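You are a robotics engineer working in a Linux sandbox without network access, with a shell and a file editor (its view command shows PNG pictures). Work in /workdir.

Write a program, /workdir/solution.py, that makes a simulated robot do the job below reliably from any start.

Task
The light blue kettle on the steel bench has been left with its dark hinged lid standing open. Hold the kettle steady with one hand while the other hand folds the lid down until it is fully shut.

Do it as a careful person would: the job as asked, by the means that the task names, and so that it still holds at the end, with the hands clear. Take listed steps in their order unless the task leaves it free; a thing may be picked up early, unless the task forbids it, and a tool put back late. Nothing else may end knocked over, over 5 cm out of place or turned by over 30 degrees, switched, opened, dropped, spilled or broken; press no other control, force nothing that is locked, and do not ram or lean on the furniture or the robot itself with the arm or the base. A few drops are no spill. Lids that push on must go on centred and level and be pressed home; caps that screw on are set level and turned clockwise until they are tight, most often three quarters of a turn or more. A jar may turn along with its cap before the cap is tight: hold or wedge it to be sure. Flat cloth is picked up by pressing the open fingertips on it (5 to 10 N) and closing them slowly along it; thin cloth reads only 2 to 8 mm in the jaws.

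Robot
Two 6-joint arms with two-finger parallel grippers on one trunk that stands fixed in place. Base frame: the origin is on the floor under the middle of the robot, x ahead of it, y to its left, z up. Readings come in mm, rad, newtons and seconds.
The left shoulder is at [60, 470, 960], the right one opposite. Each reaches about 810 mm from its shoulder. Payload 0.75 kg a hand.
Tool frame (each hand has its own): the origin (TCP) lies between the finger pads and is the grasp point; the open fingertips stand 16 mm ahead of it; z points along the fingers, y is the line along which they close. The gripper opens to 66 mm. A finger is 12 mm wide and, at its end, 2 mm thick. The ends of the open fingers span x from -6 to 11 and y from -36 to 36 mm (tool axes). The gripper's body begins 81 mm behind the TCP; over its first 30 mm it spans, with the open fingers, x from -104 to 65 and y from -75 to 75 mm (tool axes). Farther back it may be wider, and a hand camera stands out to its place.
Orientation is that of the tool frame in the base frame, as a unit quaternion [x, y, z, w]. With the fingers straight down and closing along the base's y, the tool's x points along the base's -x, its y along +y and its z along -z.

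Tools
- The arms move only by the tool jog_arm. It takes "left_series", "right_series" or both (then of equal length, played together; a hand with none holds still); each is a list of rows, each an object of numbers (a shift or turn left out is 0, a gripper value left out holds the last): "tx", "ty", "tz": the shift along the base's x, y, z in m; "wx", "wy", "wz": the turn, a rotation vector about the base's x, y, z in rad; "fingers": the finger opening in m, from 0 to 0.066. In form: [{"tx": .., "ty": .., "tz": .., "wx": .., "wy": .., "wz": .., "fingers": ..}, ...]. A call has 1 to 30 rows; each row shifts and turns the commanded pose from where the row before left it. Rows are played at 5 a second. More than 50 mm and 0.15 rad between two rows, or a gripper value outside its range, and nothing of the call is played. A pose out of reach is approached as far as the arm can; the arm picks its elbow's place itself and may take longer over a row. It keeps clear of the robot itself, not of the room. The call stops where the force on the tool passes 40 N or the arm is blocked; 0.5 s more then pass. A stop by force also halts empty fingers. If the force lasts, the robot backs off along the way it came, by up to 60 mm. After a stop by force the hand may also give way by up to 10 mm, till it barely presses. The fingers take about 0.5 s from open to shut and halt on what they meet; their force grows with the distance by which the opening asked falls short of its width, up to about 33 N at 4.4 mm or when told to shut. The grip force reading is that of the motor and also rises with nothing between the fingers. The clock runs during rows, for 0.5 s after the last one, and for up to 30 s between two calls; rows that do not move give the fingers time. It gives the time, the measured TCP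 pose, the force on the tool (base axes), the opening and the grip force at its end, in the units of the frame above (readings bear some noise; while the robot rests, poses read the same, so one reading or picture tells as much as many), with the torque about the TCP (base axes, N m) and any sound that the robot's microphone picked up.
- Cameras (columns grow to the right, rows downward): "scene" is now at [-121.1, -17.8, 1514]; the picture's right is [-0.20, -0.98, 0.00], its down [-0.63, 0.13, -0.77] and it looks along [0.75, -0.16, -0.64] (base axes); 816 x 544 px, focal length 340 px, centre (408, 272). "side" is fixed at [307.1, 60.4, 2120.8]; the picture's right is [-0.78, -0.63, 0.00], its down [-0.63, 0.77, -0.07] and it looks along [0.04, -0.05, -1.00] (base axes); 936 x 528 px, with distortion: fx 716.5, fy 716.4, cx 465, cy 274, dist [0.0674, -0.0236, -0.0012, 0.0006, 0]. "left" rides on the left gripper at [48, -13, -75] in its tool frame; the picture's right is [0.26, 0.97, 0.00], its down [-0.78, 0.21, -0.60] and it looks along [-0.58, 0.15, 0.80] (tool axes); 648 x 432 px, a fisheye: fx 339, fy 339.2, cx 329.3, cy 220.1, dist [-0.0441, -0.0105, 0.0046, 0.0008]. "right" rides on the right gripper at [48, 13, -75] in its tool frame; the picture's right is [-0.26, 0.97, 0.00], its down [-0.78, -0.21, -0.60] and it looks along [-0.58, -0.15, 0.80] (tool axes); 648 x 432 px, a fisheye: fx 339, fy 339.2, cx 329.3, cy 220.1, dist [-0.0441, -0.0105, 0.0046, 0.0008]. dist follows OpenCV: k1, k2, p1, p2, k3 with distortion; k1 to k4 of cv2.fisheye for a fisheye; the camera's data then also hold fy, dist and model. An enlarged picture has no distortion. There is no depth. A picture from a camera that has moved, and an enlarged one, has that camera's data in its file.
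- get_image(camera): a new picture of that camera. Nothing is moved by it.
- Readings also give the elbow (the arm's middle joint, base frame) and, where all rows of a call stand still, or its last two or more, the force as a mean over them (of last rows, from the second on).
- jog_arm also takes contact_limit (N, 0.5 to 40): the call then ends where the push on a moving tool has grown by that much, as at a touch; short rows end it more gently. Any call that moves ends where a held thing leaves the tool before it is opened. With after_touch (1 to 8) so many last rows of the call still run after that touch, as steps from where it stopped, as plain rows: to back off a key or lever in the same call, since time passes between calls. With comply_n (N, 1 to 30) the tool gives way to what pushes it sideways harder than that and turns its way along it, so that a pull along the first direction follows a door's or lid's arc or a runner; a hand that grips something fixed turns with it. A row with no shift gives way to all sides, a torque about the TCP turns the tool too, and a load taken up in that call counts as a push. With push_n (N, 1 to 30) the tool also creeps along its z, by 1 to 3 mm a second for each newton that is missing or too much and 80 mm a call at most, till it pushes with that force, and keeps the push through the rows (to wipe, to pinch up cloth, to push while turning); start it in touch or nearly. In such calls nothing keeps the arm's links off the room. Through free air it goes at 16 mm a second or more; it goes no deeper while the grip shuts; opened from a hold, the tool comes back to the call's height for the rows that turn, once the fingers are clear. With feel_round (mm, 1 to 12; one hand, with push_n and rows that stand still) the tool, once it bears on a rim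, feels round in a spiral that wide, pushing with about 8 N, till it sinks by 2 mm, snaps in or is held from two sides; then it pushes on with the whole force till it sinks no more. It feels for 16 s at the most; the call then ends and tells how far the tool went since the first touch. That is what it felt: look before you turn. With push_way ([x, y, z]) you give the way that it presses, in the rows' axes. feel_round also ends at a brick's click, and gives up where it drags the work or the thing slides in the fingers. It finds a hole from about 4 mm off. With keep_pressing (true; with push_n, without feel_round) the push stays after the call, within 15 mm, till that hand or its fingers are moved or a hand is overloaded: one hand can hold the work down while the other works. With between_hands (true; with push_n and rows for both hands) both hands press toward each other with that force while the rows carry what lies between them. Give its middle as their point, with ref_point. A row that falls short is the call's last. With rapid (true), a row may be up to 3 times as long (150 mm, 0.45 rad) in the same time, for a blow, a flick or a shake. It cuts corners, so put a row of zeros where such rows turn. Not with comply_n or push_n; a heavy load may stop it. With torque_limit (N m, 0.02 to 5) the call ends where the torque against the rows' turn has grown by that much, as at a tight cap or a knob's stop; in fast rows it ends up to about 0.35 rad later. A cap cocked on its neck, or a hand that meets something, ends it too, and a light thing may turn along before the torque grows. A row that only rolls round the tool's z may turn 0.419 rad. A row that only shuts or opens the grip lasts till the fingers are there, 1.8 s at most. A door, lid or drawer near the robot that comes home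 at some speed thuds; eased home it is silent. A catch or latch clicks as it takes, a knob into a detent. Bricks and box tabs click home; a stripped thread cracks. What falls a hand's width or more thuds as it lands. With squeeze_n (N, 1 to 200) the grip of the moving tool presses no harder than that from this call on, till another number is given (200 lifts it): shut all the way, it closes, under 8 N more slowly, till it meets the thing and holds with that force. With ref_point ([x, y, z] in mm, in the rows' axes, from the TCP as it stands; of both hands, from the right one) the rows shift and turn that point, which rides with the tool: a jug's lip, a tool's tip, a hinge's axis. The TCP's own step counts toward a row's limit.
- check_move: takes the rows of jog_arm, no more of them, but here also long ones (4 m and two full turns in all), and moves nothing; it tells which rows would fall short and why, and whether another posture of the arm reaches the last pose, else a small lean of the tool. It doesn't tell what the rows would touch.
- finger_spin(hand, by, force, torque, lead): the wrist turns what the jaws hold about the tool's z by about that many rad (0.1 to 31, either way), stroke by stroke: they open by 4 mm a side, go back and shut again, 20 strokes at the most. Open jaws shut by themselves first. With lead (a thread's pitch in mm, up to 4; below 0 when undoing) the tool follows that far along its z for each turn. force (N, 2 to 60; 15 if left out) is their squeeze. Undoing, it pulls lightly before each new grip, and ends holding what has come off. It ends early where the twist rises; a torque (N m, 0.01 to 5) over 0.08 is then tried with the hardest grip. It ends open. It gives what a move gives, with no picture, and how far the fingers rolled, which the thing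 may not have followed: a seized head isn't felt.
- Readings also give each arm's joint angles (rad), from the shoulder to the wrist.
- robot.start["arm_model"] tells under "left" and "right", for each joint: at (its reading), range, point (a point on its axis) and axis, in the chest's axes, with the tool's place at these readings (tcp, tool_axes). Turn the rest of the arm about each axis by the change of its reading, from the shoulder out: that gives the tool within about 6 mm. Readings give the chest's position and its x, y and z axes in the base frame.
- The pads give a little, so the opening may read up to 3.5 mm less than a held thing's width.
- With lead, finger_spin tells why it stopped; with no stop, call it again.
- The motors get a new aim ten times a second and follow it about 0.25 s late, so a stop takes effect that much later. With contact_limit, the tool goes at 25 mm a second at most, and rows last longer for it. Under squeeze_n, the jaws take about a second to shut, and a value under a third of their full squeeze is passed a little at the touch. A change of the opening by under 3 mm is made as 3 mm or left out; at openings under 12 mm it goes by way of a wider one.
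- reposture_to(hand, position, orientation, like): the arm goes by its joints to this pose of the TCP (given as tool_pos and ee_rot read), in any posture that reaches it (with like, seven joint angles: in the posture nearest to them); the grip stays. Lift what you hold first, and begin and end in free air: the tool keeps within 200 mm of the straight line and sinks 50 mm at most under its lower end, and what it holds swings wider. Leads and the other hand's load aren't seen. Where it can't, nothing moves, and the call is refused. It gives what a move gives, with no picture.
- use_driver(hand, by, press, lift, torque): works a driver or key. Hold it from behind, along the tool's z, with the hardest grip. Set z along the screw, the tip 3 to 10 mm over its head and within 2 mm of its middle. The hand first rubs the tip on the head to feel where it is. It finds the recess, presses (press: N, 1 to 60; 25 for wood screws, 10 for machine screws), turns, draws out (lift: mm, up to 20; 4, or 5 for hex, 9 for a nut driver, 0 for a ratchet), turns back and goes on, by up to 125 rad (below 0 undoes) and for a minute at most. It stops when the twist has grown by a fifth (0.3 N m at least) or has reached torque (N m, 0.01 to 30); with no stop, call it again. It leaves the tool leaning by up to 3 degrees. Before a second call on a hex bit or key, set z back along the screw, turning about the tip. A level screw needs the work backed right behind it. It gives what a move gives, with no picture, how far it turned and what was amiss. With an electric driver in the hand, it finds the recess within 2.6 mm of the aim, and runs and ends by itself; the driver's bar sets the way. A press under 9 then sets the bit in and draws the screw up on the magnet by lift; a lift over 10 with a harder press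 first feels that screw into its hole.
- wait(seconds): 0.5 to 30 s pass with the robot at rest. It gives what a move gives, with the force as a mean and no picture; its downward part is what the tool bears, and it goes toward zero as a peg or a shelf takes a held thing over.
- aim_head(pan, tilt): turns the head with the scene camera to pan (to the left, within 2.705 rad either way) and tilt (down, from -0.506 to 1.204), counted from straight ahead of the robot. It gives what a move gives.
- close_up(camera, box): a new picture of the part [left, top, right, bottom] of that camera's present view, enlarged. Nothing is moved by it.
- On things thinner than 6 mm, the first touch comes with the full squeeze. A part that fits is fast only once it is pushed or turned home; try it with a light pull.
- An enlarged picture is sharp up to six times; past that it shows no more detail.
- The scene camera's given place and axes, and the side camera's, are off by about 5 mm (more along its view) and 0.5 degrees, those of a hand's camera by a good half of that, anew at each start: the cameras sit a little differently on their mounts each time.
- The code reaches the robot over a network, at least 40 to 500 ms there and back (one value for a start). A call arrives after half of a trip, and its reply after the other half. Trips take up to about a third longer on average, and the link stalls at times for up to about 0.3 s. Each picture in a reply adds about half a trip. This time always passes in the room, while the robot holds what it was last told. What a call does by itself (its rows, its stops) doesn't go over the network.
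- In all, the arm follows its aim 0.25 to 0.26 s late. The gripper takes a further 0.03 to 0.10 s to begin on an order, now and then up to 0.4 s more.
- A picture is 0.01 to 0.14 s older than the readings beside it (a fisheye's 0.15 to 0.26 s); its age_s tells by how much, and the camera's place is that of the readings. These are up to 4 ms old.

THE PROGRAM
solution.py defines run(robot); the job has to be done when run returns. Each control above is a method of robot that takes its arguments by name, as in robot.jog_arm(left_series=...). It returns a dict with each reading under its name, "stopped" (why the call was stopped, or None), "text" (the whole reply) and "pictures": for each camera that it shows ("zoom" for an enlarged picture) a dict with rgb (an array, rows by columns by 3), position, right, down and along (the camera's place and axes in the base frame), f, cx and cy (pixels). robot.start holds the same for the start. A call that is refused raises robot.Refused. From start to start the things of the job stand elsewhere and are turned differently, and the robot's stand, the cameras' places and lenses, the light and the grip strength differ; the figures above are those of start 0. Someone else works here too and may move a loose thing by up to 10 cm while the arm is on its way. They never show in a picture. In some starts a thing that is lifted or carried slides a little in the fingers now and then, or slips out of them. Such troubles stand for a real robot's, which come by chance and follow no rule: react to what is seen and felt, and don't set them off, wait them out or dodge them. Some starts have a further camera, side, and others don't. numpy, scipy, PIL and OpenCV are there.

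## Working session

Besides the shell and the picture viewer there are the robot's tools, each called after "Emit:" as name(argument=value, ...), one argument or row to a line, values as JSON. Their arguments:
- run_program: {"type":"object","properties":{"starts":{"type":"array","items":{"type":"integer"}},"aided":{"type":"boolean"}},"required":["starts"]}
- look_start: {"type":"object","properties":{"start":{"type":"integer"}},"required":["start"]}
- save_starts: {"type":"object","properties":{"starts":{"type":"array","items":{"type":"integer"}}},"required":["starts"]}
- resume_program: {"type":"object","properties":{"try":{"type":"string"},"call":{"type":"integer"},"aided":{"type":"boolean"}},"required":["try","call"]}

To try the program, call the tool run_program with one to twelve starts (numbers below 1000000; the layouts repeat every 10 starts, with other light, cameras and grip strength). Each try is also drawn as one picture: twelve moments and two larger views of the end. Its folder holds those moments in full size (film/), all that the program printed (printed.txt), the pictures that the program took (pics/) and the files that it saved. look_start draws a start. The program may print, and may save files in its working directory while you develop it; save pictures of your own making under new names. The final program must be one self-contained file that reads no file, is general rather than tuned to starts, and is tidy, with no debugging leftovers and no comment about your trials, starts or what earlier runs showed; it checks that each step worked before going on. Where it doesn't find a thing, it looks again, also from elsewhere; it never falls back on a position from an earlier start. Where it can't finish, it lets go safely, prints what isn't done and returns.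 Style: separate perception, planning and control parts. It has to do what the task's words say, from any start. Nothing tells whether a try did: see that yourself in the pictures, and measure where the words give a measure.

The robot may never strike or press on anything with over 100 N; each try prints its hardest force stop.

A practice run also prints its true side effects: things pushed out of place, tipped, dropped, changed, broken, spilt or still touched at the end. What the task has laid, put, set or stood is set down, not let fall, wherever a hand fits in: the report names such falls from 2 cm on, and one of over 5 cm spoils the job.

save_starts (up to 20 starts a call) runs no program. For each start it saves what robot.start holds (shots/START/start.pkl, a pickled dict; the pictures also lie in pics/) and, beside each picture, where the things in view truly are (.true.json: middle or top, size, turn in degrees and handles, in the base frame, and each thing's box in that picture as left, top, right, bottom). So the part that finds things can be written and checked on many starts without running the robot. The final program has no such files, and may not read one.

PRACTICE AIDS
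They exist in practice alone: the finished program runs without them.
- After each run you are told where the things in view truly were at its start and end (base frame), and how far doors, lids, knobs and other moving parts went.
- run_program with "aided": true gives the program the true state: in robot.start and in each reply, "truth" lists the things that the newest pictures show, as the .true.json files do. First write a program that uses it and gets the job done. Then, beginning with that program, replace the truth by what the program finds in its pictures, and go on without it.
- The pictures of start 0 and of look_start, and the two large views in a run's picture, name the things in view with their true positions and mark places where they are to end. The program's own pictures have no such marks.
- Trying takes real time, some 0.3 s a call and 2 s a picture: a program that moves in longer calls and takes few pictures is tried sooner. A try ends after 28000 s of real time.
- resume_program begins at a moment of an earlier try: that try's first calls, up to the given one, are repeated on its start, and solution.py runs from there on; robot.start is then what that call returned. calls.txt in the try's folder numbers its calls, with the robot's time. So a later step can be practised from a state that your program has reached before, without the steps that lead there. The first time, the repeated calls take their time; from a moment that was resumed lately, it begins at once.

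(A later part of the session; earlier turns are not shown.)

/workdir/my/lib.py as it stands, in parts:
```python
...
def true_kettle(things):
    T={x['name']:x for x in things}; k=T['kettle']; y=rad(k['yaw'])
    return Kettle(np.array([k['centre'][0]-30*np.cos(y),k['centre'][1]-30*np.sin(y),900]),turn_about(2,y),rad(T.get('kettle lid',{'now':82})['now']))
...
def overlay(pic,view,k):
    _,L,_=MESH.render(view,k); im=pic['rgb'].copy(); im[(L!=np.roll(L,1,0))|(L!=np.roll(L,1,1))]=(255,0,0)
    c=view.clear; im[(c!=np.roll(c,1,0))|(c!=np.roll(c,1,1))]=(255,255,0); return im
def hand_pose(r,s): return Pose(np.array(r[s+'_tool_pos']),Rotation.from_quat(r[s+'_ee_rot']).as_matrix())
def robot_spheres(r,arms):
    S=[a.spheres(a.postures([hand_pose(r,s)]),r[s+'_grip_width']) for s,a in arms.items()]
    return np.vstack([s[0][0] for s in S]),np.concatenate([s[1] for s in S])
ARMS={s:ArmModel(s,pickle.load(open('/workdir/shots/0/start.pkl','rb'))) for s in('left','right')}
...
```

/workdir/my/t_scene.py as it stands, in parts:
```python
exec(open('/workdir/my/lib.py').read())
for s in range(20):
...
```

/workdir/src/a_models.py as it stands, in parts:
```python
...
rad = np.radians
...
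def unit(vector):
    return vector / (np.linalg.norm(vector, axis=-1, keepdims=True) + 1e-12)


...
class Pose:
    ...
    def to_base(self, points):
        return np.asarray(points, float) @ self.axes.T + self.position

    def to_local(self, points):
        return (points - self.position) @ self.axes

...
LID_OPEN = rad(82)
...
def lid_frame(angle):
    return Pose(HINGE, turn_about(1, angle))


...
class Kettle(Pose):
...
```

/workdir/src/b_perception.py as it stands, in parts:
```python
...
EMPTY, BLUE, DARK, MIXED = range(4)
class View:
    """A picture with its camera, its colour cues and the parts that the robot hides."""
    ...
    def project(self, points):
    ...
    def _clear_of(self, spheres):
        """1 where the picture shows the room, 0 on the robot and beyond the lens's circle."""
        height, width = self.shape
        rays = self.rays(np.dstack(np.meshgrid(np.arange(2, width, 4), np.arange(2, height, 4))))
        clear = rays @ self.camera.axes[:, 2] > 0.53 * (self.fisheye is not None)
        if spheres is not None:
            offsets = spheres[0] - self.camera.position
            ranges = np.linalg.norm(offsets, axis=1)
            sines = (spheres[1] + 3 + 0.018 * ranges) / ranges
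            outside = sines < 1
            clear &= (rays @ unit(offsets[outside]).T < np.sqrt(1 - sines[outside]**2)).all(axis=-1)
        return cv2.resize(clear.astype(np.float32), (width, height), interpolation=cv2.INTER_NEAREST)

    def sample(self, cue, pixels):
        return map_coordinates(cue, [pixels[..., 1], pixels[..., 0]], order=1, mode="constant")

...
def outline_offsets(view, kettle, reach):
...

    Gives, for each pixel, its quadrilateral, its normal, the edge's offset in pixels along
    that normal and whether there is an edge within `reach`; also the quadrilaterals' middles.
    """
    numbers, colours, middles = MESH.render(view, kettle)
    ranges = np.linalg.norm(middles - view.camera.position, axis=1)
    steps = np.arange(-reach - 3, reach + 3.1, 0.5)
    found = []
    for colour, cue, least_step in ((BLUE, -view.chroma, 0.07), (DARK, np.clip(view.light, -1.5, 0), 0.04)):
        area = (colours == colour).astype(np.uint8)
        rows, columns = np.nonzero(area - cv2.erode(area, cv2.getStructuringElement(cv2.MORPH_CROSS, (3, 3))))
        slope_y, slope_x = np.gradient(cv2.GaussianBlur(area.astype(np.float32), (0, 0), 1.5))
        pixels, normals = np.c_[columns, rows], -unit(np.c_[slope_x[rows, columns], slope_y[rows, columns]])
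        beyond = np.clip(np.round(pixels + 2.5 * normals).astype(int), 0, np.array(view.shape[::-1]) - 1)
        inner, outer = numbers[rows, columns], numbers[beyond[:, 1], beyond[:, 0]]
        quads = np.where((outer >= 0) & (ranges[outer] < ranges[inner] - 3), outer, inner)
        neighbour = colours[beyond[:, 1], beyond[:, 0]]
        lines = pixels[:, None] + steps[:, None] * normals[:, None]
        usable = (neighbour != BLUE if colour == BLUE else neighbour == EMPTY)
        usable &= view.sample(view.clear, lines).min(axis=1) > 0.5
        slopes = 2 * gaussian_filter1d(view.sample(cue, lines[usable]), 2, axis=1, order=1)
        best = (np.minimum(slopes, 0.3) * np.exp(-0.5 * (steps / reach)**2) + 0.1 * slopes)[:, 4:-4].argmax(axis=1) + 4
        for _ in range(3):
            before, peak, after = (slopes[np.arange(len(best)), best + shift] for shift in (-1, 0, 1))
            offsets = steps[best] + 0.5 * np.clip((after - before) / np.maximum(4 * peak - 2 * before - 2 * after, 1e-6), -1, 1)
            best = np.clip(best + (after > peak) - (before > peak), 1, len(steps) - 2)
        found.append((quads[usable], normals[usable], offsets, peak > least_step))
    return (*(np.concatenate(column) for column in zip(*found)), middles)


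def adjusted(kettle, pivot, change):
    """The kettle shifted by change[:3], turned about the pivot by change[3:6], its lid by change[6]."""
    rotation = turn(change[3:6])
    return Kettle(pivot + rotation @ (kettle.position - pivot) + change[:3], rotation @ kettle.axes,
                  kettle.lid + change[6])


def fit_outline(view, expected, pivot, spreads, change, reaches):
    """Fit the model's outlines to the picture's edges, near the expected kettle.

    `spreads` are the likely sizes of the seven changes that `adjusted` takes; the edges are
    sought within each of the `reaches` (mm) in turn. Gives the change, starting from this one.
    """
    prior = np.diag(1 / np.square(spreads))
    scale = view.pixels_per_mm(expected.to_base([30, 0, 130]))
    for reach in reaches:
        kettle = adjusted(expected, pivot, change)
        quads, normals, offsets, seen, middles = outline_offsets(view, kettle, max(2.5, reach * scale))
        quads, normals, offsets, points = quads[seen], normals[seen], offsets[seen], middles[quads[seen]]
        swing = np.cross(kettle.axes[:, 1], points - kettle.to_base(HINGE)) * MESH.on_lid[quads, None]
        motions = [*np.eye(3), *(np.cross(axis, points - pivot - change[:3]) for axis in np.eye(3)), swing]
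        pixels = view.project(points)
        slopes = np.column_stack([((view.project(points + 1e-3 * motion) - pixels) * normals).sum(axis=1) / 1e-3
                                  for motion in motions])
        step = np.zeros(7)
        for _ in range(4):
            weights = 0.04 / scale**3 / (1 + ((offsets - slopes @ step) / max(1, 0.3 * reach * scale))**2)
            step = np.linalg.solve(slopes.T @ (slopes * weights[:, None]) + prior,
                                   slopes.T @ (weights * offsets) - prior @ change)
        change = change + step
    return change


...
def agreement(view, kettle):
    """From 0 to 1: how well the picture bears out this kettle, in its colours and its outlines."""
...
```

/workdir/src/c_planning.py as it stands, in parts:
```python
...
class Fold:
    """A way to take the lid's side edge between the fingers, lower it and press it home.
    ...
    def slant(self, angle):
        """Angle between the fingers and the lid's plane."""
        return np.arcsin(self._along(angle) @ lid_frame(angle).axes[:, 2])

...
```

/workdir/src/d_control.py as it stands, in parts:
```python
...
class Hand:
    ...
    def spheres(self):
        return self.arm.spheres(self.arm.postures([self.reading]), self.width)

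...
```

Emit:
run_program(
  starts=[4],
  aided=true,
)

```text
start 4: the program ran to its end; ended at 162 s after 138 calls; force stops 0; side effects: none; picture: runs/006_start4/film.png
truly, at the start (base frame, mm): kettle middle [413.0, -84.0, 998.0], turned -135.0 degrees; kettle lid middle [398.0, -100.0, 1156.0], turned to 82.0 degrees (shut 0.0, open 82.0); soup jug middle [350.0, 569.0, 963.0], turned -150.0 degrees; baking potato middle [381.0, -356.0, 928.0], turned -70.0 degrees; small vegetable board middle [380.0, -350.0, 904.0], turned -90.0 degrees; microwave power dial middle [590.0, -453.0, 1094.0], turned to 180.0 degrees (shut 0.0, open 180.0); blue soup bowl middle [449.0, 300.0, 931.0], turned -90.0 degrees; microwave timer dial middle [590.0, -453.0, 997.0], turned to 0.0 degrees (shut 0.0, open 300.0); soup kettle heat dial middle [538.0, 340.0, 952.0], turned to 210.0 degrees (shut 210.0, open 0.0); induction hob back right knob middle [305.0, 775.0, 965.0], turned to 0.0 degrees (shut 0.0, open 170.0); microwave door middle [618.0, -224.0, 1041.0], turned to 0.0 degrees (shut 0.0, open 100.0); soup kettle lid middle [713.0, 340.0, 1225.0], turned -90.0 degrees
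truly, at the end (base frame, mm): kettle middle [408.0, -82.0, 998.0], turned -127.0 degrees; kettle lid middle [425.0, -60.0, 1099.0], turned to -0.0 degrees (shut 0.0, open 82.0); soup jug middle [350.0, 569.0, 963.0], turned -150.0 degrees; baking potato middle [381.0, -356.0, 928.0], turned -70.0 degrees; small vegetable board middle [380.0, -350.0, 904.0], turned -90.0 degrees; microwave power dial middle [590.0, -453.0, 1094.0], turned to 180.0 degrees (shut 0.0, open 180.0); blue soup bowl middle [449.0, 300.0, 931.0], turned -90.0 degrees; microwave timer dial middle [590.0, -453.0, 997.0], turned to 0.0 degrees (shut 0.0, open 300.0); soup kettle heat dial middle [538.0, 340.0, 952.0], turned to 210.0 degrees (shut 210.0, open 0.0); induction hob back right knob middle [305.0, 775.0, 965.0], turned to 0.0 degrees (shut 0.0, open 170.0); microwave door middle [618.0, -224.0, 1041.0], turned to 0.0 degrees (shut 0.0, open 100.0); soup kettle lid middle [713.0, 340.0, 1225.0], turned -90.0 degrees
truly, parts that move: kettle lid turns from 0 (shut) to 82 (open) degrees: 82 at the start, -0 to 82 on the way, -0 at the end; microwave power dial turns from 0 (shut) to 180 (open) degrees: 180 at the start, 180 to 180 on the way, 180 at the end; microwave timer dial turns from 0 (shut) to 300 (open) degrees: 0 at the start, 0 to 0 on the way, 0 at the end; soup kettle heat dial turns from 210 (shut) to 0 (open) degrees: 210 at the start, 210 to 210 on the way, 210 at the end; induction hob back right knob turns from 0 (shut) to 170 (open) degrees: 0 at the start, 0 to 0 on the way, 0 at the end; microwave door turns from 0 (shut) to 100 (open) degrees: 0 at the start, 0 to 0 on the way, 0 at the end; kettle switch turns from 0 (shut) to 14 (open) degrees: 0 at the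 start, 0 to 0 on the way, 0 at the end; microwave turntable turns from 0 (shut) to 90 (open) degrees: 0 at the start, 0 to 0 on the way, 0 at the end
019] w58.3 F[11  8 -3] lid -0.0 k[408.0, -81.0, 998.0],-128.0
  #86 t106.4 r rows11 p[ 347 -148 1020] w21.3 F[8 9 0] lid -0.0 k[409.0, -81.0, 998.0],-127.0
  #88 t111.4 l rows21 p[ 444  282 1222] w23.6 F[ 0 -1  5] lid -0.0 k[408.0, -81.0, 998.0],-127.0
  #91 t115.1 l rows14 p[ 393  100 1210] w23.6 F[ 0 -1  6] lid -0.0 k[408.0, -81.0, 998.0],-127.0
  #94 t118.0 l rows10 p[ 277  -26 1184] w23.6 F[ 0 -1  6] lid -0.0 k[408.0, -81.0, 998.0],-127.0
  #97 t119.5 l rows2 p[ 276  -26 1183] w65.7 F[-1  0  3] lid -0.0 k[408.0, -81.0, 998.0],-127.0
  handfit #98 [-17.  -12.8  -5.3] [-2.9  0.2 -2.4] a=0.70
  #100 t124.2 l rows15 p[ 340  -14 1152] w65.7 F[-5 14 -6] lid -0.0 k[408.0, -82.0, 998.0],-127.0
  #102 t125.0 l rows1 p[ 343  -15 1151] w65.7 F[ 1 -5  2] lid -0.0 k[408.0, -82.0, 998.0],-127.0
  #104 t126.0 l rows1 p[ 344  -15 1150] w65.7 F[  6 -16   7] lid -0.0 k[408.0, -82.0, 998.0],-127.0
  #106 t126.8 l rows1 p[ 343  -14 1151] w65.7 F[ 2 -7 -4] lid -0.0 k[408.0, -82.0, 998.0],-127.0
  #108 t128.4 l rows2 p[ 343  -13 1152] w0.0 F[ 1 -4 -6] lid -0.0 k[408.0, -82.0, 998.0],-127.0
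  #110 t130.1 l rows5 p[ 380  -28 1147] w0.0 F[-7 15 -5] lid -0.0 k[408.0, -82.0, 998.0],-127.0
  #112 t131.2 l rows2 p[ 383  -34 1136] w0.0 F[-6 16 -7] lid -0.0 k[408.0, -82.0, 998.0],-127.0
  #114 t132.2 l rows1 p[ 384  -33 1133] w0.0 F[-6 17 -7] lid -0.0 k[408.0, -82.0, 998.0],-127.0
  #116 t133.1 l rows1 p[ 383  -35 1134] w0.0 F[-3  5  2] lid -0.0 k[408.0, -82.0, 998.0],-127.0
  #118 t135.0 l rows6 p[ 384  -36 1119] w0.0 F[  4 -12  13] lid -0.0 k[408.0, -82.0, 998.0],-127.0
  #120 t137.1 l rows7 p[ 343  -17 1132] w0.0 F[  8 -18   2] lid -0.0 k[408.0, -82.0, 998.0],-127.0
  #122 t138.3 l rows2 p[ 342  -13 1148] w0.0 F[  5 -11   1] lid -0.0 k[408.0, -82.0, 998.0],-127.0
  #124 t139.2 l rows1 p[ 342  -12 1155] w0.0 F[  3 -11   0] lid -0.0 k[408.0, -82.0, 998.0],-127.0
  #127 t141.1 l rows5 p[ 310    4 1189] w0.0 F[  7 -17   6] lid -0.0 k[408.0, -82.0, 998.0],-127.0
  #129 t147.9 l rows30 p[ 324  441 1164] w0.0 F[ 0 -1 -9] lid -0.0 k[408.0, -82.0, 998.0],-127.0
  #131 t149.4 l rows4 p[ 302  479 1169] w0.0 F[ 0  0 -8] lid -0.0 k[408.0, -82.0, 998.0],-127.0
  #133 t151.5 r rows5 p[ 346 -148 1022] w58.1 F[4 5 0] lid -0.0 k[408.0, -82.0, 998.0],-127.0
  #134 t153.8 r rows8 p[ 323 -228 1066] w58.1 F[13  6  0] lid -0.0 k[408.0, -82.0, 998.0],-127.0
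  #135 t160.4 r rows30 p[ 298 -470 1160] w58.1 F[ -9   1 -12] lid -0.0 k[408.0, -82.0, 998.0],-127.0
Done: the lid is shut and the hands are clear.
```

```bash
cd /workdir; cut -c1-170 runs/006_start4/printed.txt | head -90
```

```text
  kettle [434. -66. 904.] -135 lid 82 | r az-20 p25 | fold [106.   0.] [106.  12.] up True w25 | mw [[602.0, -522.0, 900.0]] soup [[716.0, 346.0, 900.0]]
  #4 t9.6 r rows19 p[ 286 -321 1127] w65.9 F[4 8 8] lid 82.0 k[413.0, -84.0, 998.0],-135.0
  #6 t11.8 r rows7 p[ 230 -248 1134] w65.9 F[-1 10  7] lid 82.0 k[413.0, -84.0, 998.0],-135.0
  #8 t13.6 r rows5 p[ 271 -191 1078] w65.9 F[-2  2  7] lid 82.0 k[413.0, -84.0, 998.0],-135.0
  #10 t14.9 r rows2 p[ 272 -191 1077] w58.0 F[1 2 7] lid 82.0 k[413.0, -84.0, 998.0],-135.0
  handfit #11 [-1.   9.4  2.3] [ 2.1 -1.   0.1] a=0.80
  #12 t17.5 r rows5 p[ 307 -165 1049] w58.0 F[ -7 -10  -3] lid 82.0 k[413.0, -84.0, 998.0],-135.0
  #13 t18.2 r rows1 p[ 309 -162 1054] w58.0 F[-6 -9 -4] lid 82.0 k[413.0, -84.0, 998.0],-135.0
  handfit #14 [-2.  11.6  0.3] [ 2.2 -1.1  0.3] a=0.81
  #15 t20.2 r rows5 p[ 347 -142 1034] w58.0 F[ -8 -11  -2] lid 82.0 k[413.0, -84.0, 998.0],-135.0
  handfit #16 [-0.4 13.3 -3. ] [ 2.3 -1.3  1. ] a=0.88
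  #17 t21.3 r rows1 p[ 350 -139 1031] w58.0 F[-7 -9  0] lid 82.0 k[413.0, -84.0, 998.0],-135.0
  #19 t24.2 r rows11 p[ 351 -138 1031] w19.6 F[-2 -7  0] lid 81.8 k[413.0, -84.0, 998.0],-135.0
  #21 t31.0 l rows30 p[ 402  270 1163] w65.9 F[0 0 5] lid 81.8 k[413.0, -84.0, 998.0],-135.0
  #23 t32.9 l rows6 p[ 384  200 1173] w65.9 F[0 1 6] lid 81.8 k[413.0, -84.0, 998.0],-135.0
  #26 t36.6 l rows14 p[ 257   38 1183] w65.9 F[0 2 4] lid 81.8 k[413.0, -84.0, 998.0],-135.0
  #29 t38.5 l rows5 p[ 278  -26 1178] w65.9 F[-3 14 -3] lid 81.8 k[413.0, -84.0, 998.0],-135.0
  handfit #31 [ -6.1 -20.3  -9. ] [-2.1  2.1 -1.5] a=0.61
  #33 t41.4 l rows5 p[ 317  -70 1173] w65.9 F[-5 16 -3] lid 81.8 k[413.0, -84.0, 998.0],-135.0
  handfit #34 [-16.1  -9.2  -6.5] [-2.9 -0.1 -2.7] a=0.52
  #37 t43.5 l rows5 p[ 359  -91 1172] w65.9 F[-7 18 -4] lid 81.1 k[413.0, -84.0, 998.0],-135.0
  #39 t44.4 l rows1 p[ 359  -92 1173] w65.9 F[-6 17 -4] lid 81.4 k[413.0, -84.0, 998.0],-135.0
  handfit #40 [-16.5  -8.4  -6.7] [-3.  -0.2 -2.6] a=0.26
  #43 t46.0 l rows2 p[ 366  -91 1170] w65.9 F[-5 11 -3] lid 76.5 k[413.0, -84.0, 998.0],-135.0
  #45 t47.0 l rows1 p[ 366  -92 1169] w65.9 F[ 1 -6  1] lid 77.3 k[413.0, -84.0, 998.0],-135.0
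  #47 t48.0 l rows2 p[ 366  -91 1170] w65.9 F[  4 -13   2] lid 76.6 k[413.0, -84.0, 998.0],-135.0
  #49 t48.9 l rows1 p[ 366  -90 1170] w65.9 F[  6 -15   2] lid 75.7 k[413.0, -84.0, 998.0],-135.0
  #51 t50.6 l rows5 p[ 361  -92 1171] w40.5 F[ 2 -7  1] lid 70.8 k[412.0, -83.0, 998.0],-132.0
  #52 jog_arm [] stopped in row 14 (left hand): the held thing left the tool; the commanded pose is now the measured one
  #53 t54.5 l rows15 p[ 398  -53 1135] w23.8 F[ 2 -6  3] lid 23.3 k[409.0, -81.0, 999.0],-128.0
Setback: the left arm stopped: stopped in row 14 (left hand): the held thing left the tool; the commanded pose is now the measured one.
  #54 jog_arm ['heard: click'] None
  #55 t56.9 l rows9 p[ 314  -17 1155] w23.6 F[  5 -16   0] lid -0.0 k[408.0, -81.0, 998.0],-128.0
  #57 t63.8 l rows30 p[ 296  421 1155] w23.6 F[ -7   5 -10] lid -0.0 k[408.0, -81.0, 998.0],-128.0
  #59 t66.5 l rows10 p[ 296  478 1178] w23.6 F[ -9   0 -12] lid -0.0 k[408.0, -81.0, 998.0],-128.0
  #61 t68.6 r rows5 p[ 356 -141 1032] w58.3 F[0 1 2] lid -0.0 k[408.0, -81.0, 998.0],-128.0
  #62 t71.1 r rows9 p[ 274 -174 1070] w58.3 F[ 5 12  1] lid -0.0 k[408.0, -81.0, 998.0],-128.0
  #63 t77.7 r rows30 p[ 250 -422 1131] w58.3 F[ -8  -3 -12] lid -0.0 k[408.0, -81.0, 998.0],-128.0
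  #64 t80.1 r rows9 p[ 299 -473 1161] w58.3 F[ -9   1 -13] lid -0.0 k[408.0, -81.0, 998.0],-128.0
  kettle [427. -60. 904.] -128 lid 0 | r az20 p25 | fold [98.  0.] [98. 12.] up True w23 | mw [[602.0, -510.0, 900.0]] soup [[716.0, 346.0, 900.0]]
  #68 t89.5 r rows18 p[ 322 -298 1094] w58.3 F[12  1  6] lid -0.0 k[408.0, -81.0, 998.0],-128.0
  #70 t91.8 r rows7 p[ 323 -251 1087] w58.3 F[13  1  5] lid -0.0 k[408.0, -81.0, 998.0],-128.0
  #72 t93.6 r rows5 p[ 326 -238 1073] w58.3 F[12  1  3] lid -0.0 k[408.0, -81.0, 998.0],-128.0
  handfit #74 [ -2.4   8.8 -10.6] [-1.1  2.5  0.5] a=0.71
  #75 t96.3 r rows5 p[ 330 -189 1043] w58.3 F[-10  -8  -3] lid -0.0 k[408.0, -81.0, 998.0],-128.0
  #76 t97.1 r rows1 p[ 336 -188 1044] w58.3 F[-12  -4  -4] lid -0.0 k[408.0, -81.0, 998.0],-128.0
  handfit #77 [ -3.2   8.3 -12.6] [-0.   1.8  0.4] a=0.61
  #78 t99.0 r rows5 p[ 349 -150 1020] w58.3 F[-11  -8   0] lid -0.0 k[408.0, -81.0, 998.0],-128.0
  #79 t99.9 r rows1 p[ 351 -147 1020] w58.3 F[-10  -8  -1] lid -0.0 k[408.0, -81.0, 998.0],-128.0
  handfit #80 [ -5.2   8.8 -10.8] [0.5 1.3 0.6] a=0.49
  #81 t101.0 r rows1 p[ 350 -144 1024] w58.3 F[4 1 2] lid -0.0 k[408.0, -81.0, 998.0],-128.0
  #82 t101.8 r rows1 p[ 349 -144 1022] w58.3 F[10  4  1] lid -0.0 k[408.0, -81.0, 998.0],-128.0
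  #83 t102.6 r rows1 p[ 347 -146 1018] w58.3 F[11  6  0] lid -0.0 k[408.0, -81.0, 998.0],-128.0
  #84 t103.4 r rows1 p[ 347 -147 1019] w58.3 F[11  8 -3] lid -0.0 k[408.0, -81.0, 998.0],-128.0
  #86 t106.4 r rows11 p[ 347 -148 1020] w21.3 F[8 9 0] lid -0.0 k[409.0, -81.0, 998.0],-127.0
  #88 t111.4 l rows21 p[ 444  282 1222] w23.6 F[ 0 -1  5] lid -0.0 k[408.0, -81.0, 998.0],-127.0
  #91 t115.1 l rows14 p[ 393  100 1210] w23.6 F[ 0 -1  6] lid -0.0 k[408.0, -81.0, 998.0],-127.0
  #94 t118.0 l rows10 p[ 277  -26 1184] w23.6 F[ 0 -1  6] lid -0.0 k[408.0, -81.0, 998.0],-127.0
  #97 t119.5 l rows2 p[ 276  -26 1183] w65.7 F[-1  0  3] lid -0.0 k[408.0, -81.0, 998.0],-127.0
  handfit #98 [-17.  -12.8  -5.3] [-2.9  0.2 -2.4] a=0.70
  #100 t124.2 l rows15 p[ 340  -14 1152] w65.7 F[-5 14 -6] lid -0.0 k[408.0, -82.0, 998.0],-127.0
  #102 t125.0 l rows1 p[ 343  -15 1151] w65.7 F[ 1 -5  2] lid -0.0 k[408.0, -82.0, 998.0],-127.0
  #104 t126.0 l rows1 p[ 344  -15 1150] w65.7 F[  6 -16   7] lid -0.0 k[408.0, -82.0, 998.0],-127.0
  #106 t126.8 l rows1 p[ 343  -14 1151] w65.7 F[ 2 -7 -4] lid -0.0 k[408.0, -82.0, 998.0],-127.0
  #108 t128.4 l rows2 p[ 343  -13 1152] w0.0 F[ 1 -4 -6] lid -0.0 k[408.0, -82.0, 998.0],-127.0
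  #110 t130.1 l rows5 p[ 380  -28 1147] w0.0 F[-7 15 -5] lid -0.0 k[408.0, -82.0, 998.0],-127.0
  #112 t131.2 l rows2 p[ 383  -34 1136] w0.0 F[-6 16 -7] lid -0.0 k[408.0, -82.0, 998.0],-127.0
  #114 t132.2 l rows1 p[ 384  -33 1133] w0.0 F[-6 17 -7] lid -0.0 k[408.0, -82.0, 998.0],-127.0
  #116 t133.1 l rows1 p[ 383  -35 1134] w0.0 F[-3  5  2] lid -0.0 k[408.0, -82.0, 998.0],-127.0
  #118 t135.0 l rows6 p[ 384  -36 1119] w0.0 F[  4 -12  13] lid -0.0 k[408.0, -82.0, 998.0],-127.0
  #120 t137.1 l rows7 p[ 343  -17 1132] w0.0 F[  8 -18   2] lid -0.0 k[408.0, -82.0, 998.0],-127.0
  #122 t138.3 l rows2 p[ 342  -13 1148] w0.0 F[  5 -11   1] lid -0.0 k[408.0, -82.0, 998.0],-127.0
  #124 t139.2 l rows1 p[ 342  -12 1155] w0.0 F[  3 -11   0] lid -0.0 k[408.0, -82.0, 998.0],-127.0
  #127 t141.1 l rows5 p[ 310    4 1189] w0.0 F[  7 -17   6] lid -0.0 k[408.0, -82.0, 998.0],-127.0
  #129 t147.9 l rows30 p[ 324  441 1164] w0.0 F[ 0 -1 -9] lid -0.0 k[408.0, -82.0, 998.0],-127.0
  #131 t149.4 l rows4 p[ 302  479 1169] w0.0 F[ 0  0 -8] lid -0.0 k[408.0, -82.0, 998.0],-127.0
  #133 t151.5 r rows5 p[ 346 -148 1022] w58.1 F[4 5 0] lid -0.0 k[408.0, -82.0, 998.0],-127.0
  #134 t153.8 r rows8 p[ 323 -228 1066] w58.1 F[13  6  0] lid -0.0 k[408.0, -82.0, 998.0],-127.0
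  #135 t160.4 r rows30 p[ 298 -470 1160] w58.1 F[ -9   1 -12] lid -0.0 k[408.0, -82.0, 998.0],-127.0
Done: the lid is shut and the hands are clear.
```

View /workdir/runs/006_start4/film.png

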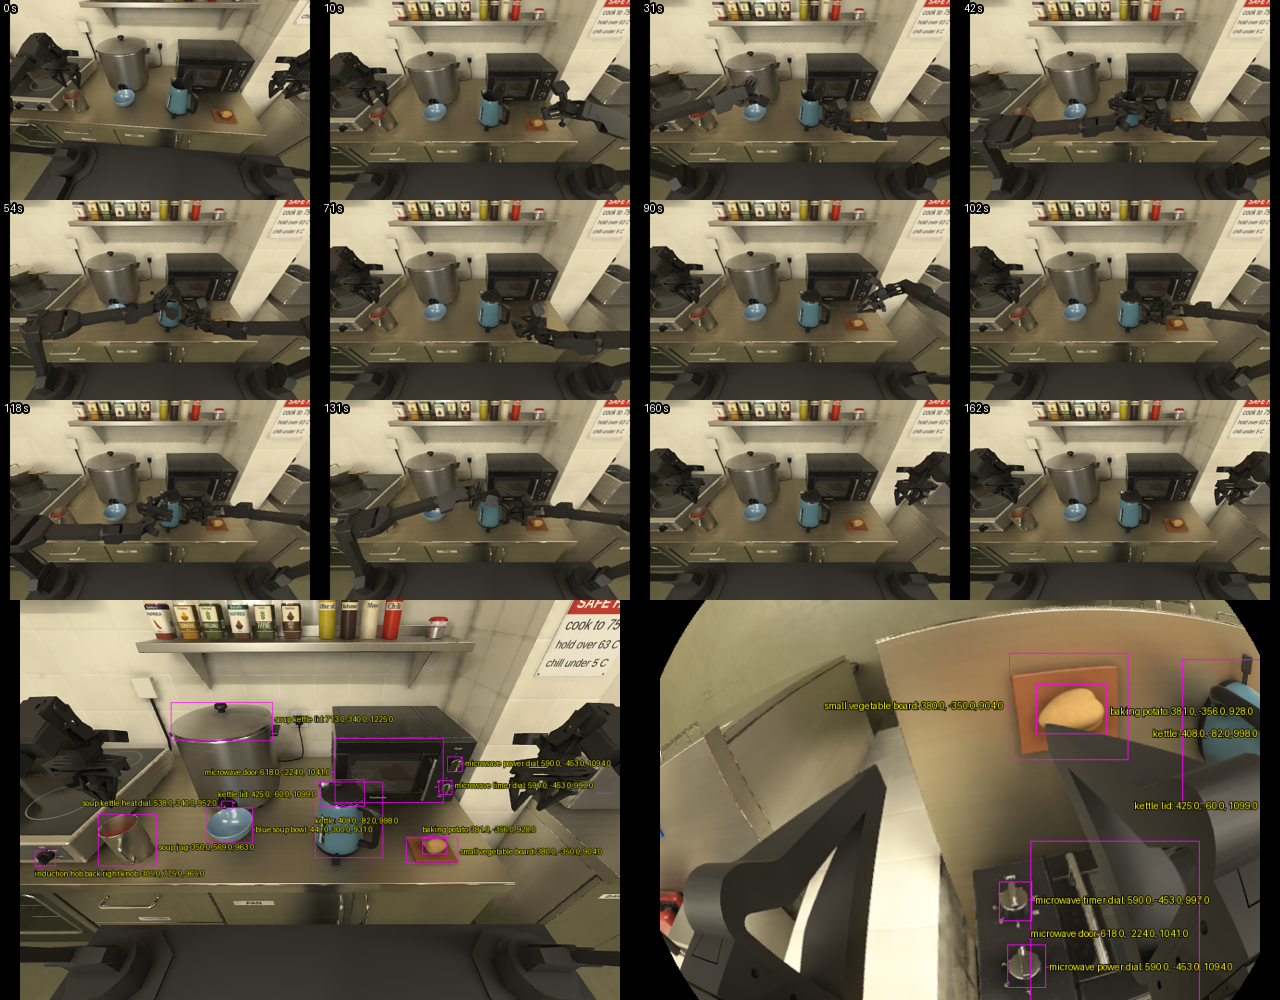

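```bash
cd /workdir; cat > my/showlog.py <<'EOF'
import sys; sys.path.insert(0,'/workdir/my')
from lib import *
L=pickle.load(open(sys.argv[1]+'/log.pkl','rb'))
want=[int(a) for a in sys.argv[2:]]
ims=[]
for e in L:
    if (want and e['n'] not in want) or (not want and 'error' not in e): continue
    name,pic=next(iter(e['pics'].items()))
    v=View(pic,robot_spheres(e['r'],ARMS))
    if 'error' in e:
        k=Kettle(*e['expected']); tcp=hand_pose(e['r'],name).position
        im=overlay(pic,v,adjusted(k,tcp,np.r_[e['error'],0]))
    else: im=pic['rgb'].copy()
    im=cv2.resize(im,(648,432)); cv2.putText(im,str(e['n']),(5,25),0,0.8,(255,255,255),2); ims.append(im)
cols=2 if len(ims)<5 else 3
while len(ims)%cols: ims.append(0*ims[0])
cv2.imwrite('/workdir/my/z.png',np.vstack([np.hstack(ims[i:i+cols]) for i in range(0,len(ims),cols)])[...,::-1])
EOF
export OMP_NUM_THREADS=1; python3 my/showlog.py runs/006_start4 16 31 34 40; grep -n "" runs/006_start4/calls.txt | sed -n 48,56p | cut -c1-200
```

```text
48:48 48.9 s jog_arm
49:49 49.0 s close_up
50:50 50.6 s jog_arm
51:51 50.7 s close_up
52:52 54.5 s jog_arm
53:53 54.5 s close_up
54:54 56.9 s jog_arm
55:55 57.0 s close_up
56:56 63.8 s jog_arm
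```

View /workdir/my/z.png

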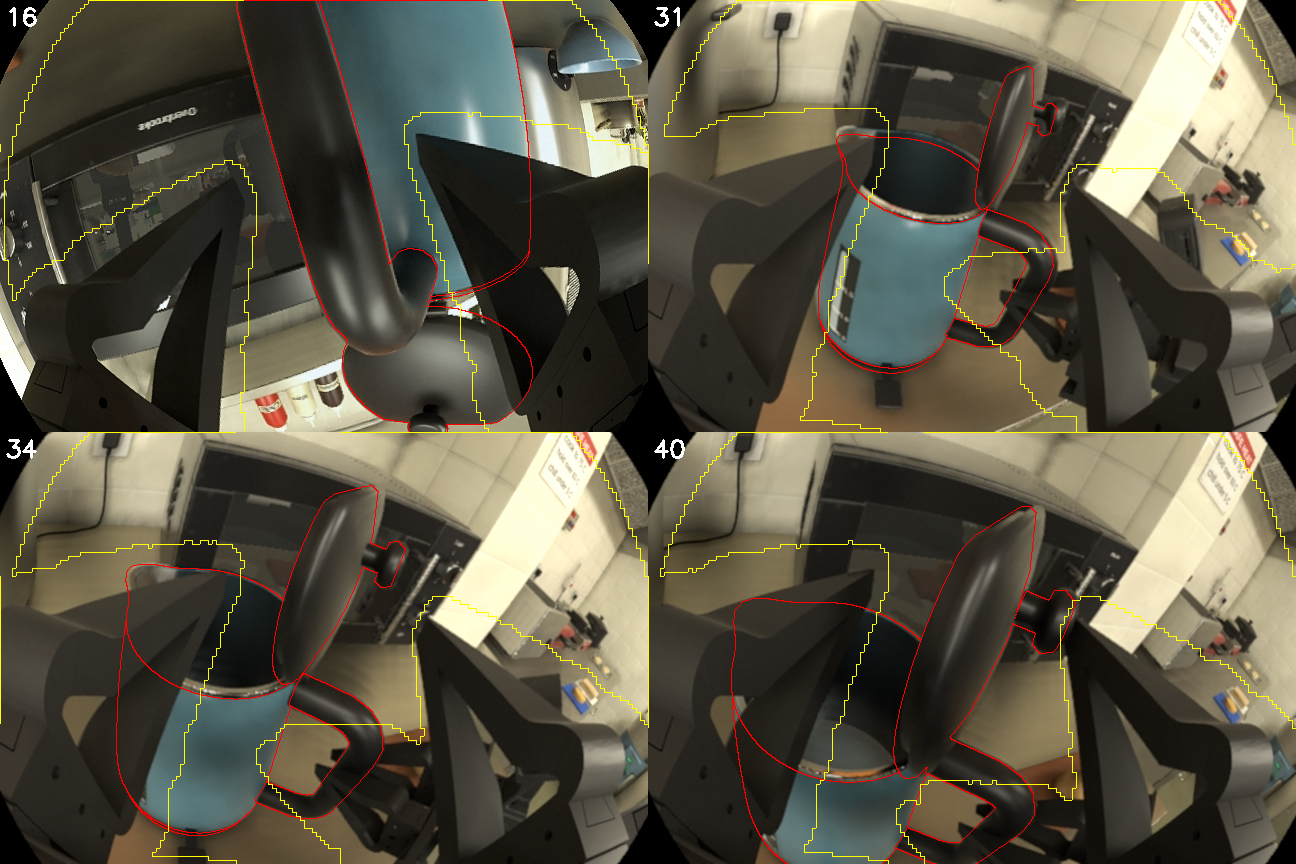

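```bash
cd /workdir; cat > /tmp/a.py <<'EOF'
import sys; sys.path.insert(0,'/workdir/my')
from lib import *
np.set_printoptions(precision=1,suppress=True)
L=pickle.load(open('runs/006_start4/log.pkl','rb'))
f=Fold('left',rad([106,0]),rad([106,12]),1)
for flip in (1,-1):
    f.flip=flip; s=f.straddle
    print(flip,s.axes[2,0],np.degrees(f.slant(LID_OPEN)),f.opening)
    for o in (66,f.opening):
        print(lid_frame(LID_OPEN).to_local(s.to_base([[2.5,-o/2,16],[2.5,o/2,16]])))
for e in L:
    if e['n'] in (31,34,40):
        k=Kettle(*e['expected']); h=hand_pose(e['r'],'left'); kk=adjusted(k,h.position,np.r_[e['error'],0])
        print(e['n'],lid_frame(LID_OPEN).to_local(kk.to_local(h.to_base([[2.5,-33,16],[2.5,33,16]]))), 'cam',h.to_local(np.array(e['pics']['left']['position'])), e['pics']['left'].get('age_s'))
        kt=true_kettle(list(e['T'].values())); print('  by reading+truth',lid_frame(LID_OPEN).to_local(kt.to_local(h.to_base([[2.5,-33,16],[2.5,33,16]]))))
        v=View(e['pics']['left']); print('  tips px',v.project(h.to_base([[x,y,16] for y in(-33,33) for x in(-6,2.5,11)])).round(0).tolist())
EOF
python3 /tmp/a.py
```

```text
1 0.9894804647589772 -15.840174890150431 25.24368741857883
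[[-82.6 -39.1 -33.5]
 [-83.3 -21.1  30. ]]
[[-82.8 -33.5 -13.9]
 [-83.1 -26.6  10.4]]
-1 -0.9894804647589772 -15.840174890150431 25.24368741857883
[[-83.3 -21.1  30. ]
 [-82.6 -39.1 -33.5]]
[[-83.1 -26.6  10.4]
 [-82.8 -33.5 -13.9]]
31 [[ -87.9 -143.9  -21. ]
 [ -84.5 -124.8   42.1]] cam [ 47.6 -12.3 -74.6] 0.175
  by reading+truth [[ -77.6 -129.5   -1. ]
 [ -77.5 -111.9   62.6]]
  tips px [[221.0, 166.0], [224.0, 142.0], [227.0, 116.0], [419.0, 210.0], [429.0, 190.0], [440.0, 167.0]]
34 [[-76.5 -71.4 -18.6]
 [-77.6 -51.5  44.3]] cam [ 48.2 -13.  -74.7] 0.187
  by reading+truth [[-70.1 -71.    1.8]
 [-73.9 -54.2  65.5]]
  tips px [[223.0, 168.0], [226.0, 143.0], [230.0, 118.0], [420.0, 212.0], [430.0, 191.0], [441.0, 169.0]]
40 [[-78.5 -24.6 -32.1]
 [-79.7  -4.8  30.8]] cam [ 48.3 -12.7 -74.8] 0.195
  by reading+truth [[-72.  -25.3 -12.2]
 [-76.   -8.5  51.5]]
  tips px [[222.0, 168.0], [225.0, 144.0], [229.0, 118.0], [419.0, 212.0], [429.0, 191.0], [440.0, 169.0]]
```

```bash
cd /workdir; export OMP_NUM_THREADS=1; cat > /tmp/a.py <<'EOF'
import sys; sys.path.insert(0,'/workdir/my')
from lib import *
np.set_printoptions(precision=1,suppress=True)
L=pickle.load(open('runs/006_start4/log.pkl','rb'))
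E={e['n']:e for e in L}
ims=[]
for n in (31,34,40):
    e=E[n]; k=Kettle(*e['expected']); h=hand_pose(e['r'],'left'); v=View(e['pics']['left'],robot_spheres(e['r'],ARMS))
    for m in (31,34,40):
        t=time.time()
        c=fit_outline(v,k,h.position,[12,12,12,.06,.06,.06,.02],np.r_[E[m]['error'],0],(5,3,2,1.5))
        print(n,m,c[:3],np.degrees(c[3:]),round(agreement(v,adjusted(k,h.position,c)),2),time.time()-t)
        if n==31 and m!=40:
            kk=adjusted(k,h.position,c); im=overlay(e['pics']['left'],v,kk); ims.append(cv2.resize(im[40:400,140:460],None,fx=2,fy=2))
cv2.imwrite('my/z.png',np.hstack(ims)[...,::-1])
EOF
python3 /tmp/a.py
```

```text
31 31 [ -6.1 -20.4  -9.1] [-2.1  2.1 -1.5 -0.4] 0.61 0.08778953552246094
31 34 [-14.3  -9.9  -6.1] [-2.9  0.3 -3.   0.1] 0.61 0.07523179054260254
31 40 [-14.2 -10.   -6.2] [-2.9  0.4 -3.   0.1] 0.61 0.07629632949829102
34 31 [-16.   -9.3  -6.6] [-2.9 -0.1 -2.7  0.1] 0.52 0.07317996025085449
34 34 [-16.1  -9.2  -6.6] [-2.9 -0.1 -2.7  0.1] 0.52 0.0713193416595459
34 40 [-16.   -9.4  -6.6] [-2.9 -0.  -2.6  0.1] 0.52 0.0722501277923584
40 31 [-14.8 -13.4  -7.5] [-1.2  0.6 -0.9  0.1] 0.24 0.07008767127990723
40 34 [-16.5  -8.4  -6.7] [-3.1 -0.3 -2.6 -0. ] 0.26 0.06782054901123047
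40 40 [-16.8  -8.2  -6.4] [-3.1 -0.3 -2.7 -0.1] 0.26 0.06821584701538086
```

View /workdir/my/z.png

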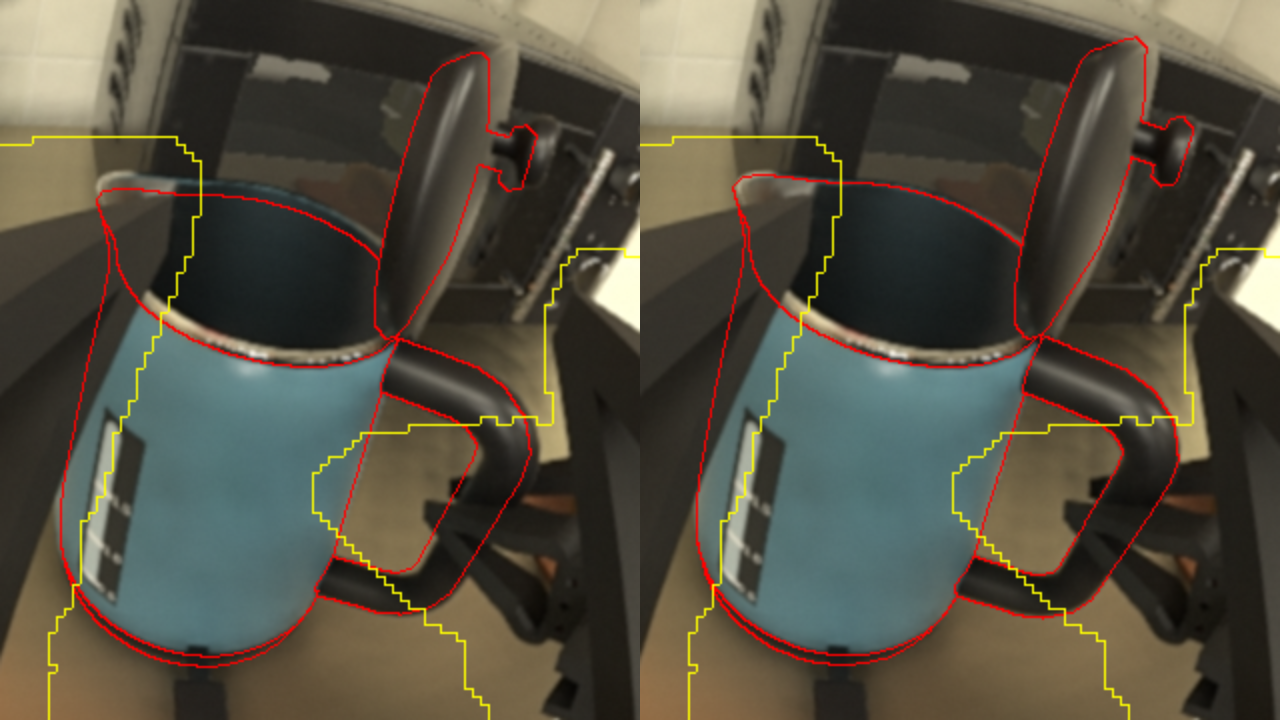

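```bash
cd /workdir; export OMP_NUM_THREADS=1; python3 - <<'EOF'
import re
p='src/b_perception.py'; s=open(p).read()
old=s[s.index("    for colour, cue, least_step in ((BLUE"):s.index("        best = (np.minimum(slopes, 0.3)")]
new='''    shade = np.clip(view.light, -1.5, 0)
    for colour, cue, least_step, reverse in ((BLUE, -view.chroma, 0.07, 0), (DARK, shade, 0.04, 0.6), (MIXED, shade, 0.04, 0.6)):
        area = (colours == colour).astype(np.uint8)
        rows, columns = np.nonzero(area - cv2.erode(area, cv2.getStructuringElement(cv2.MORPH_CROSS, (3, 3))))
        slope_y, slope_x = np.gradient(cv2.GaussianBlur(area.astype(np.float32), (0, 0), 1.5))
        pixels, normals = np.c_[columns, rows], -unit(np.c_[slope_x[rows, columns], slope_y[rows, columns]])
        beyond = np.clip(np.round(pixels + 2.5 * normals).astype(int), 0, np.array(view.shape[::-1]) - 1)
        inner, outer = numbers[rows, columns], numbers[beyond[:, 1], beyond[:, 0]]
        quads = np.where((outer >= 0) & (ranges[outer] < ranges[inner] - 3), outer, inner)
        neighbour = colours[beyond[:, 1], beyond[:, 0]]
        lines = pixels[:, None] + steps[:, None] * normals[:, None]
        usable = (neighbour != BLUE if colour == BLUE else neighbour == EMPTY)
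        usable &= view.sample(view.clear, pixels + 3 * normals) * view.sample(view.clear, pixels - 3 * normals) > 0.5
        slopes = 2 * gaussian_filter1d(view.sample(cue, lines[usable]), 2, axis=1, order=1)
        slopes = np.maximum(slopes, -reverse * slopes) * view.sample(view.clear, lines[usable])
'''
s=s.replace(old,new)
s=s.replace("sines = (spheres[1] + 3 + 0.018 * ranges) / ranges","sines = spheres[1] / ranges + 0.018")
open(p,'w').write(s)
EOF
python3 /tmp/a.py; cat my/t_scene.py
```

```text
31 31 [-12.7 -11.6  -6.8] [-2.8  0.7 -2.8  0.1] 0.61 0.10657334327697754
31 34 [-13.2 -10.7  -6.5] [-2.8  0.6 -3.   0.4] 0.61 0.08214855194091797
31 40 [-13.  -10.8  -6.6] [-2.8  0.6 -3.   0.3] 0.61 0.07960224151611328
34 31 [-17.3  -6.7  -6.7] [-3.3 -0.8 -4.2  0.6] 0.61 0.08007478713989258
34 34 [-17.4  -6.7  -6.6] [-3.3 -0.8 -4.2  0.5] 0.61 0.08162903785705566
34 40 [-17.3  -6.7  -6.7] [-3.3 -0.8 -4.3  0.6] 0.61 0.08115148544311523
40 31 [-15.5 -13.7  -7.1] [-1.  -0.  -0.1  0.3] 0.41 0.08272862434387207
40 34 [-17.5  -8.   -6.1] [-3.3 -0.5 -3.5 -0. ] 0.35 0.08805394172668457
40 40 [-17.4  -8.1  -6.1] [-3.2 -0.5 -3.5 -0.1] 0.35 0.08386564254760742
exec(open('/workdir/my/lib.py').read())
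for s in range(20):
    d=pickle.load(open(f'shots/{s}/start.pkl','rb')); th=json.load(open(f'shots/{s}/pics/000_scene.true.json'))['things']; T=true_kettle(th); t=time.time()
    off=np.array([x for x in th if 'board' in x['name']][0]['centre'])-[380,-350,904]
    pic=d['pictures']['scene']; v=View(pic,robot_spheres(d,ARMS)); p=blue_body_places(v)[0]
    z=View(soft_zoom(pic,p+[0,0,150])); k,a=find_kettle(z,p); m=find_microwave(v); sk=find_soup_kettle(v)
    print(s,f'yaw {np.degrees(wrap(k.yaw-T.yaw)):.1f} lid {np.degrees(k.lid):.0f} a {a:.2f} ev {lid_evidence(z,k):.0f}',m and (m[0]-off-[594,-508,900])[:2],sk is not None and (sk-off-[713,340,900])[:2],f'{time.time()-t:.1f}s')
```

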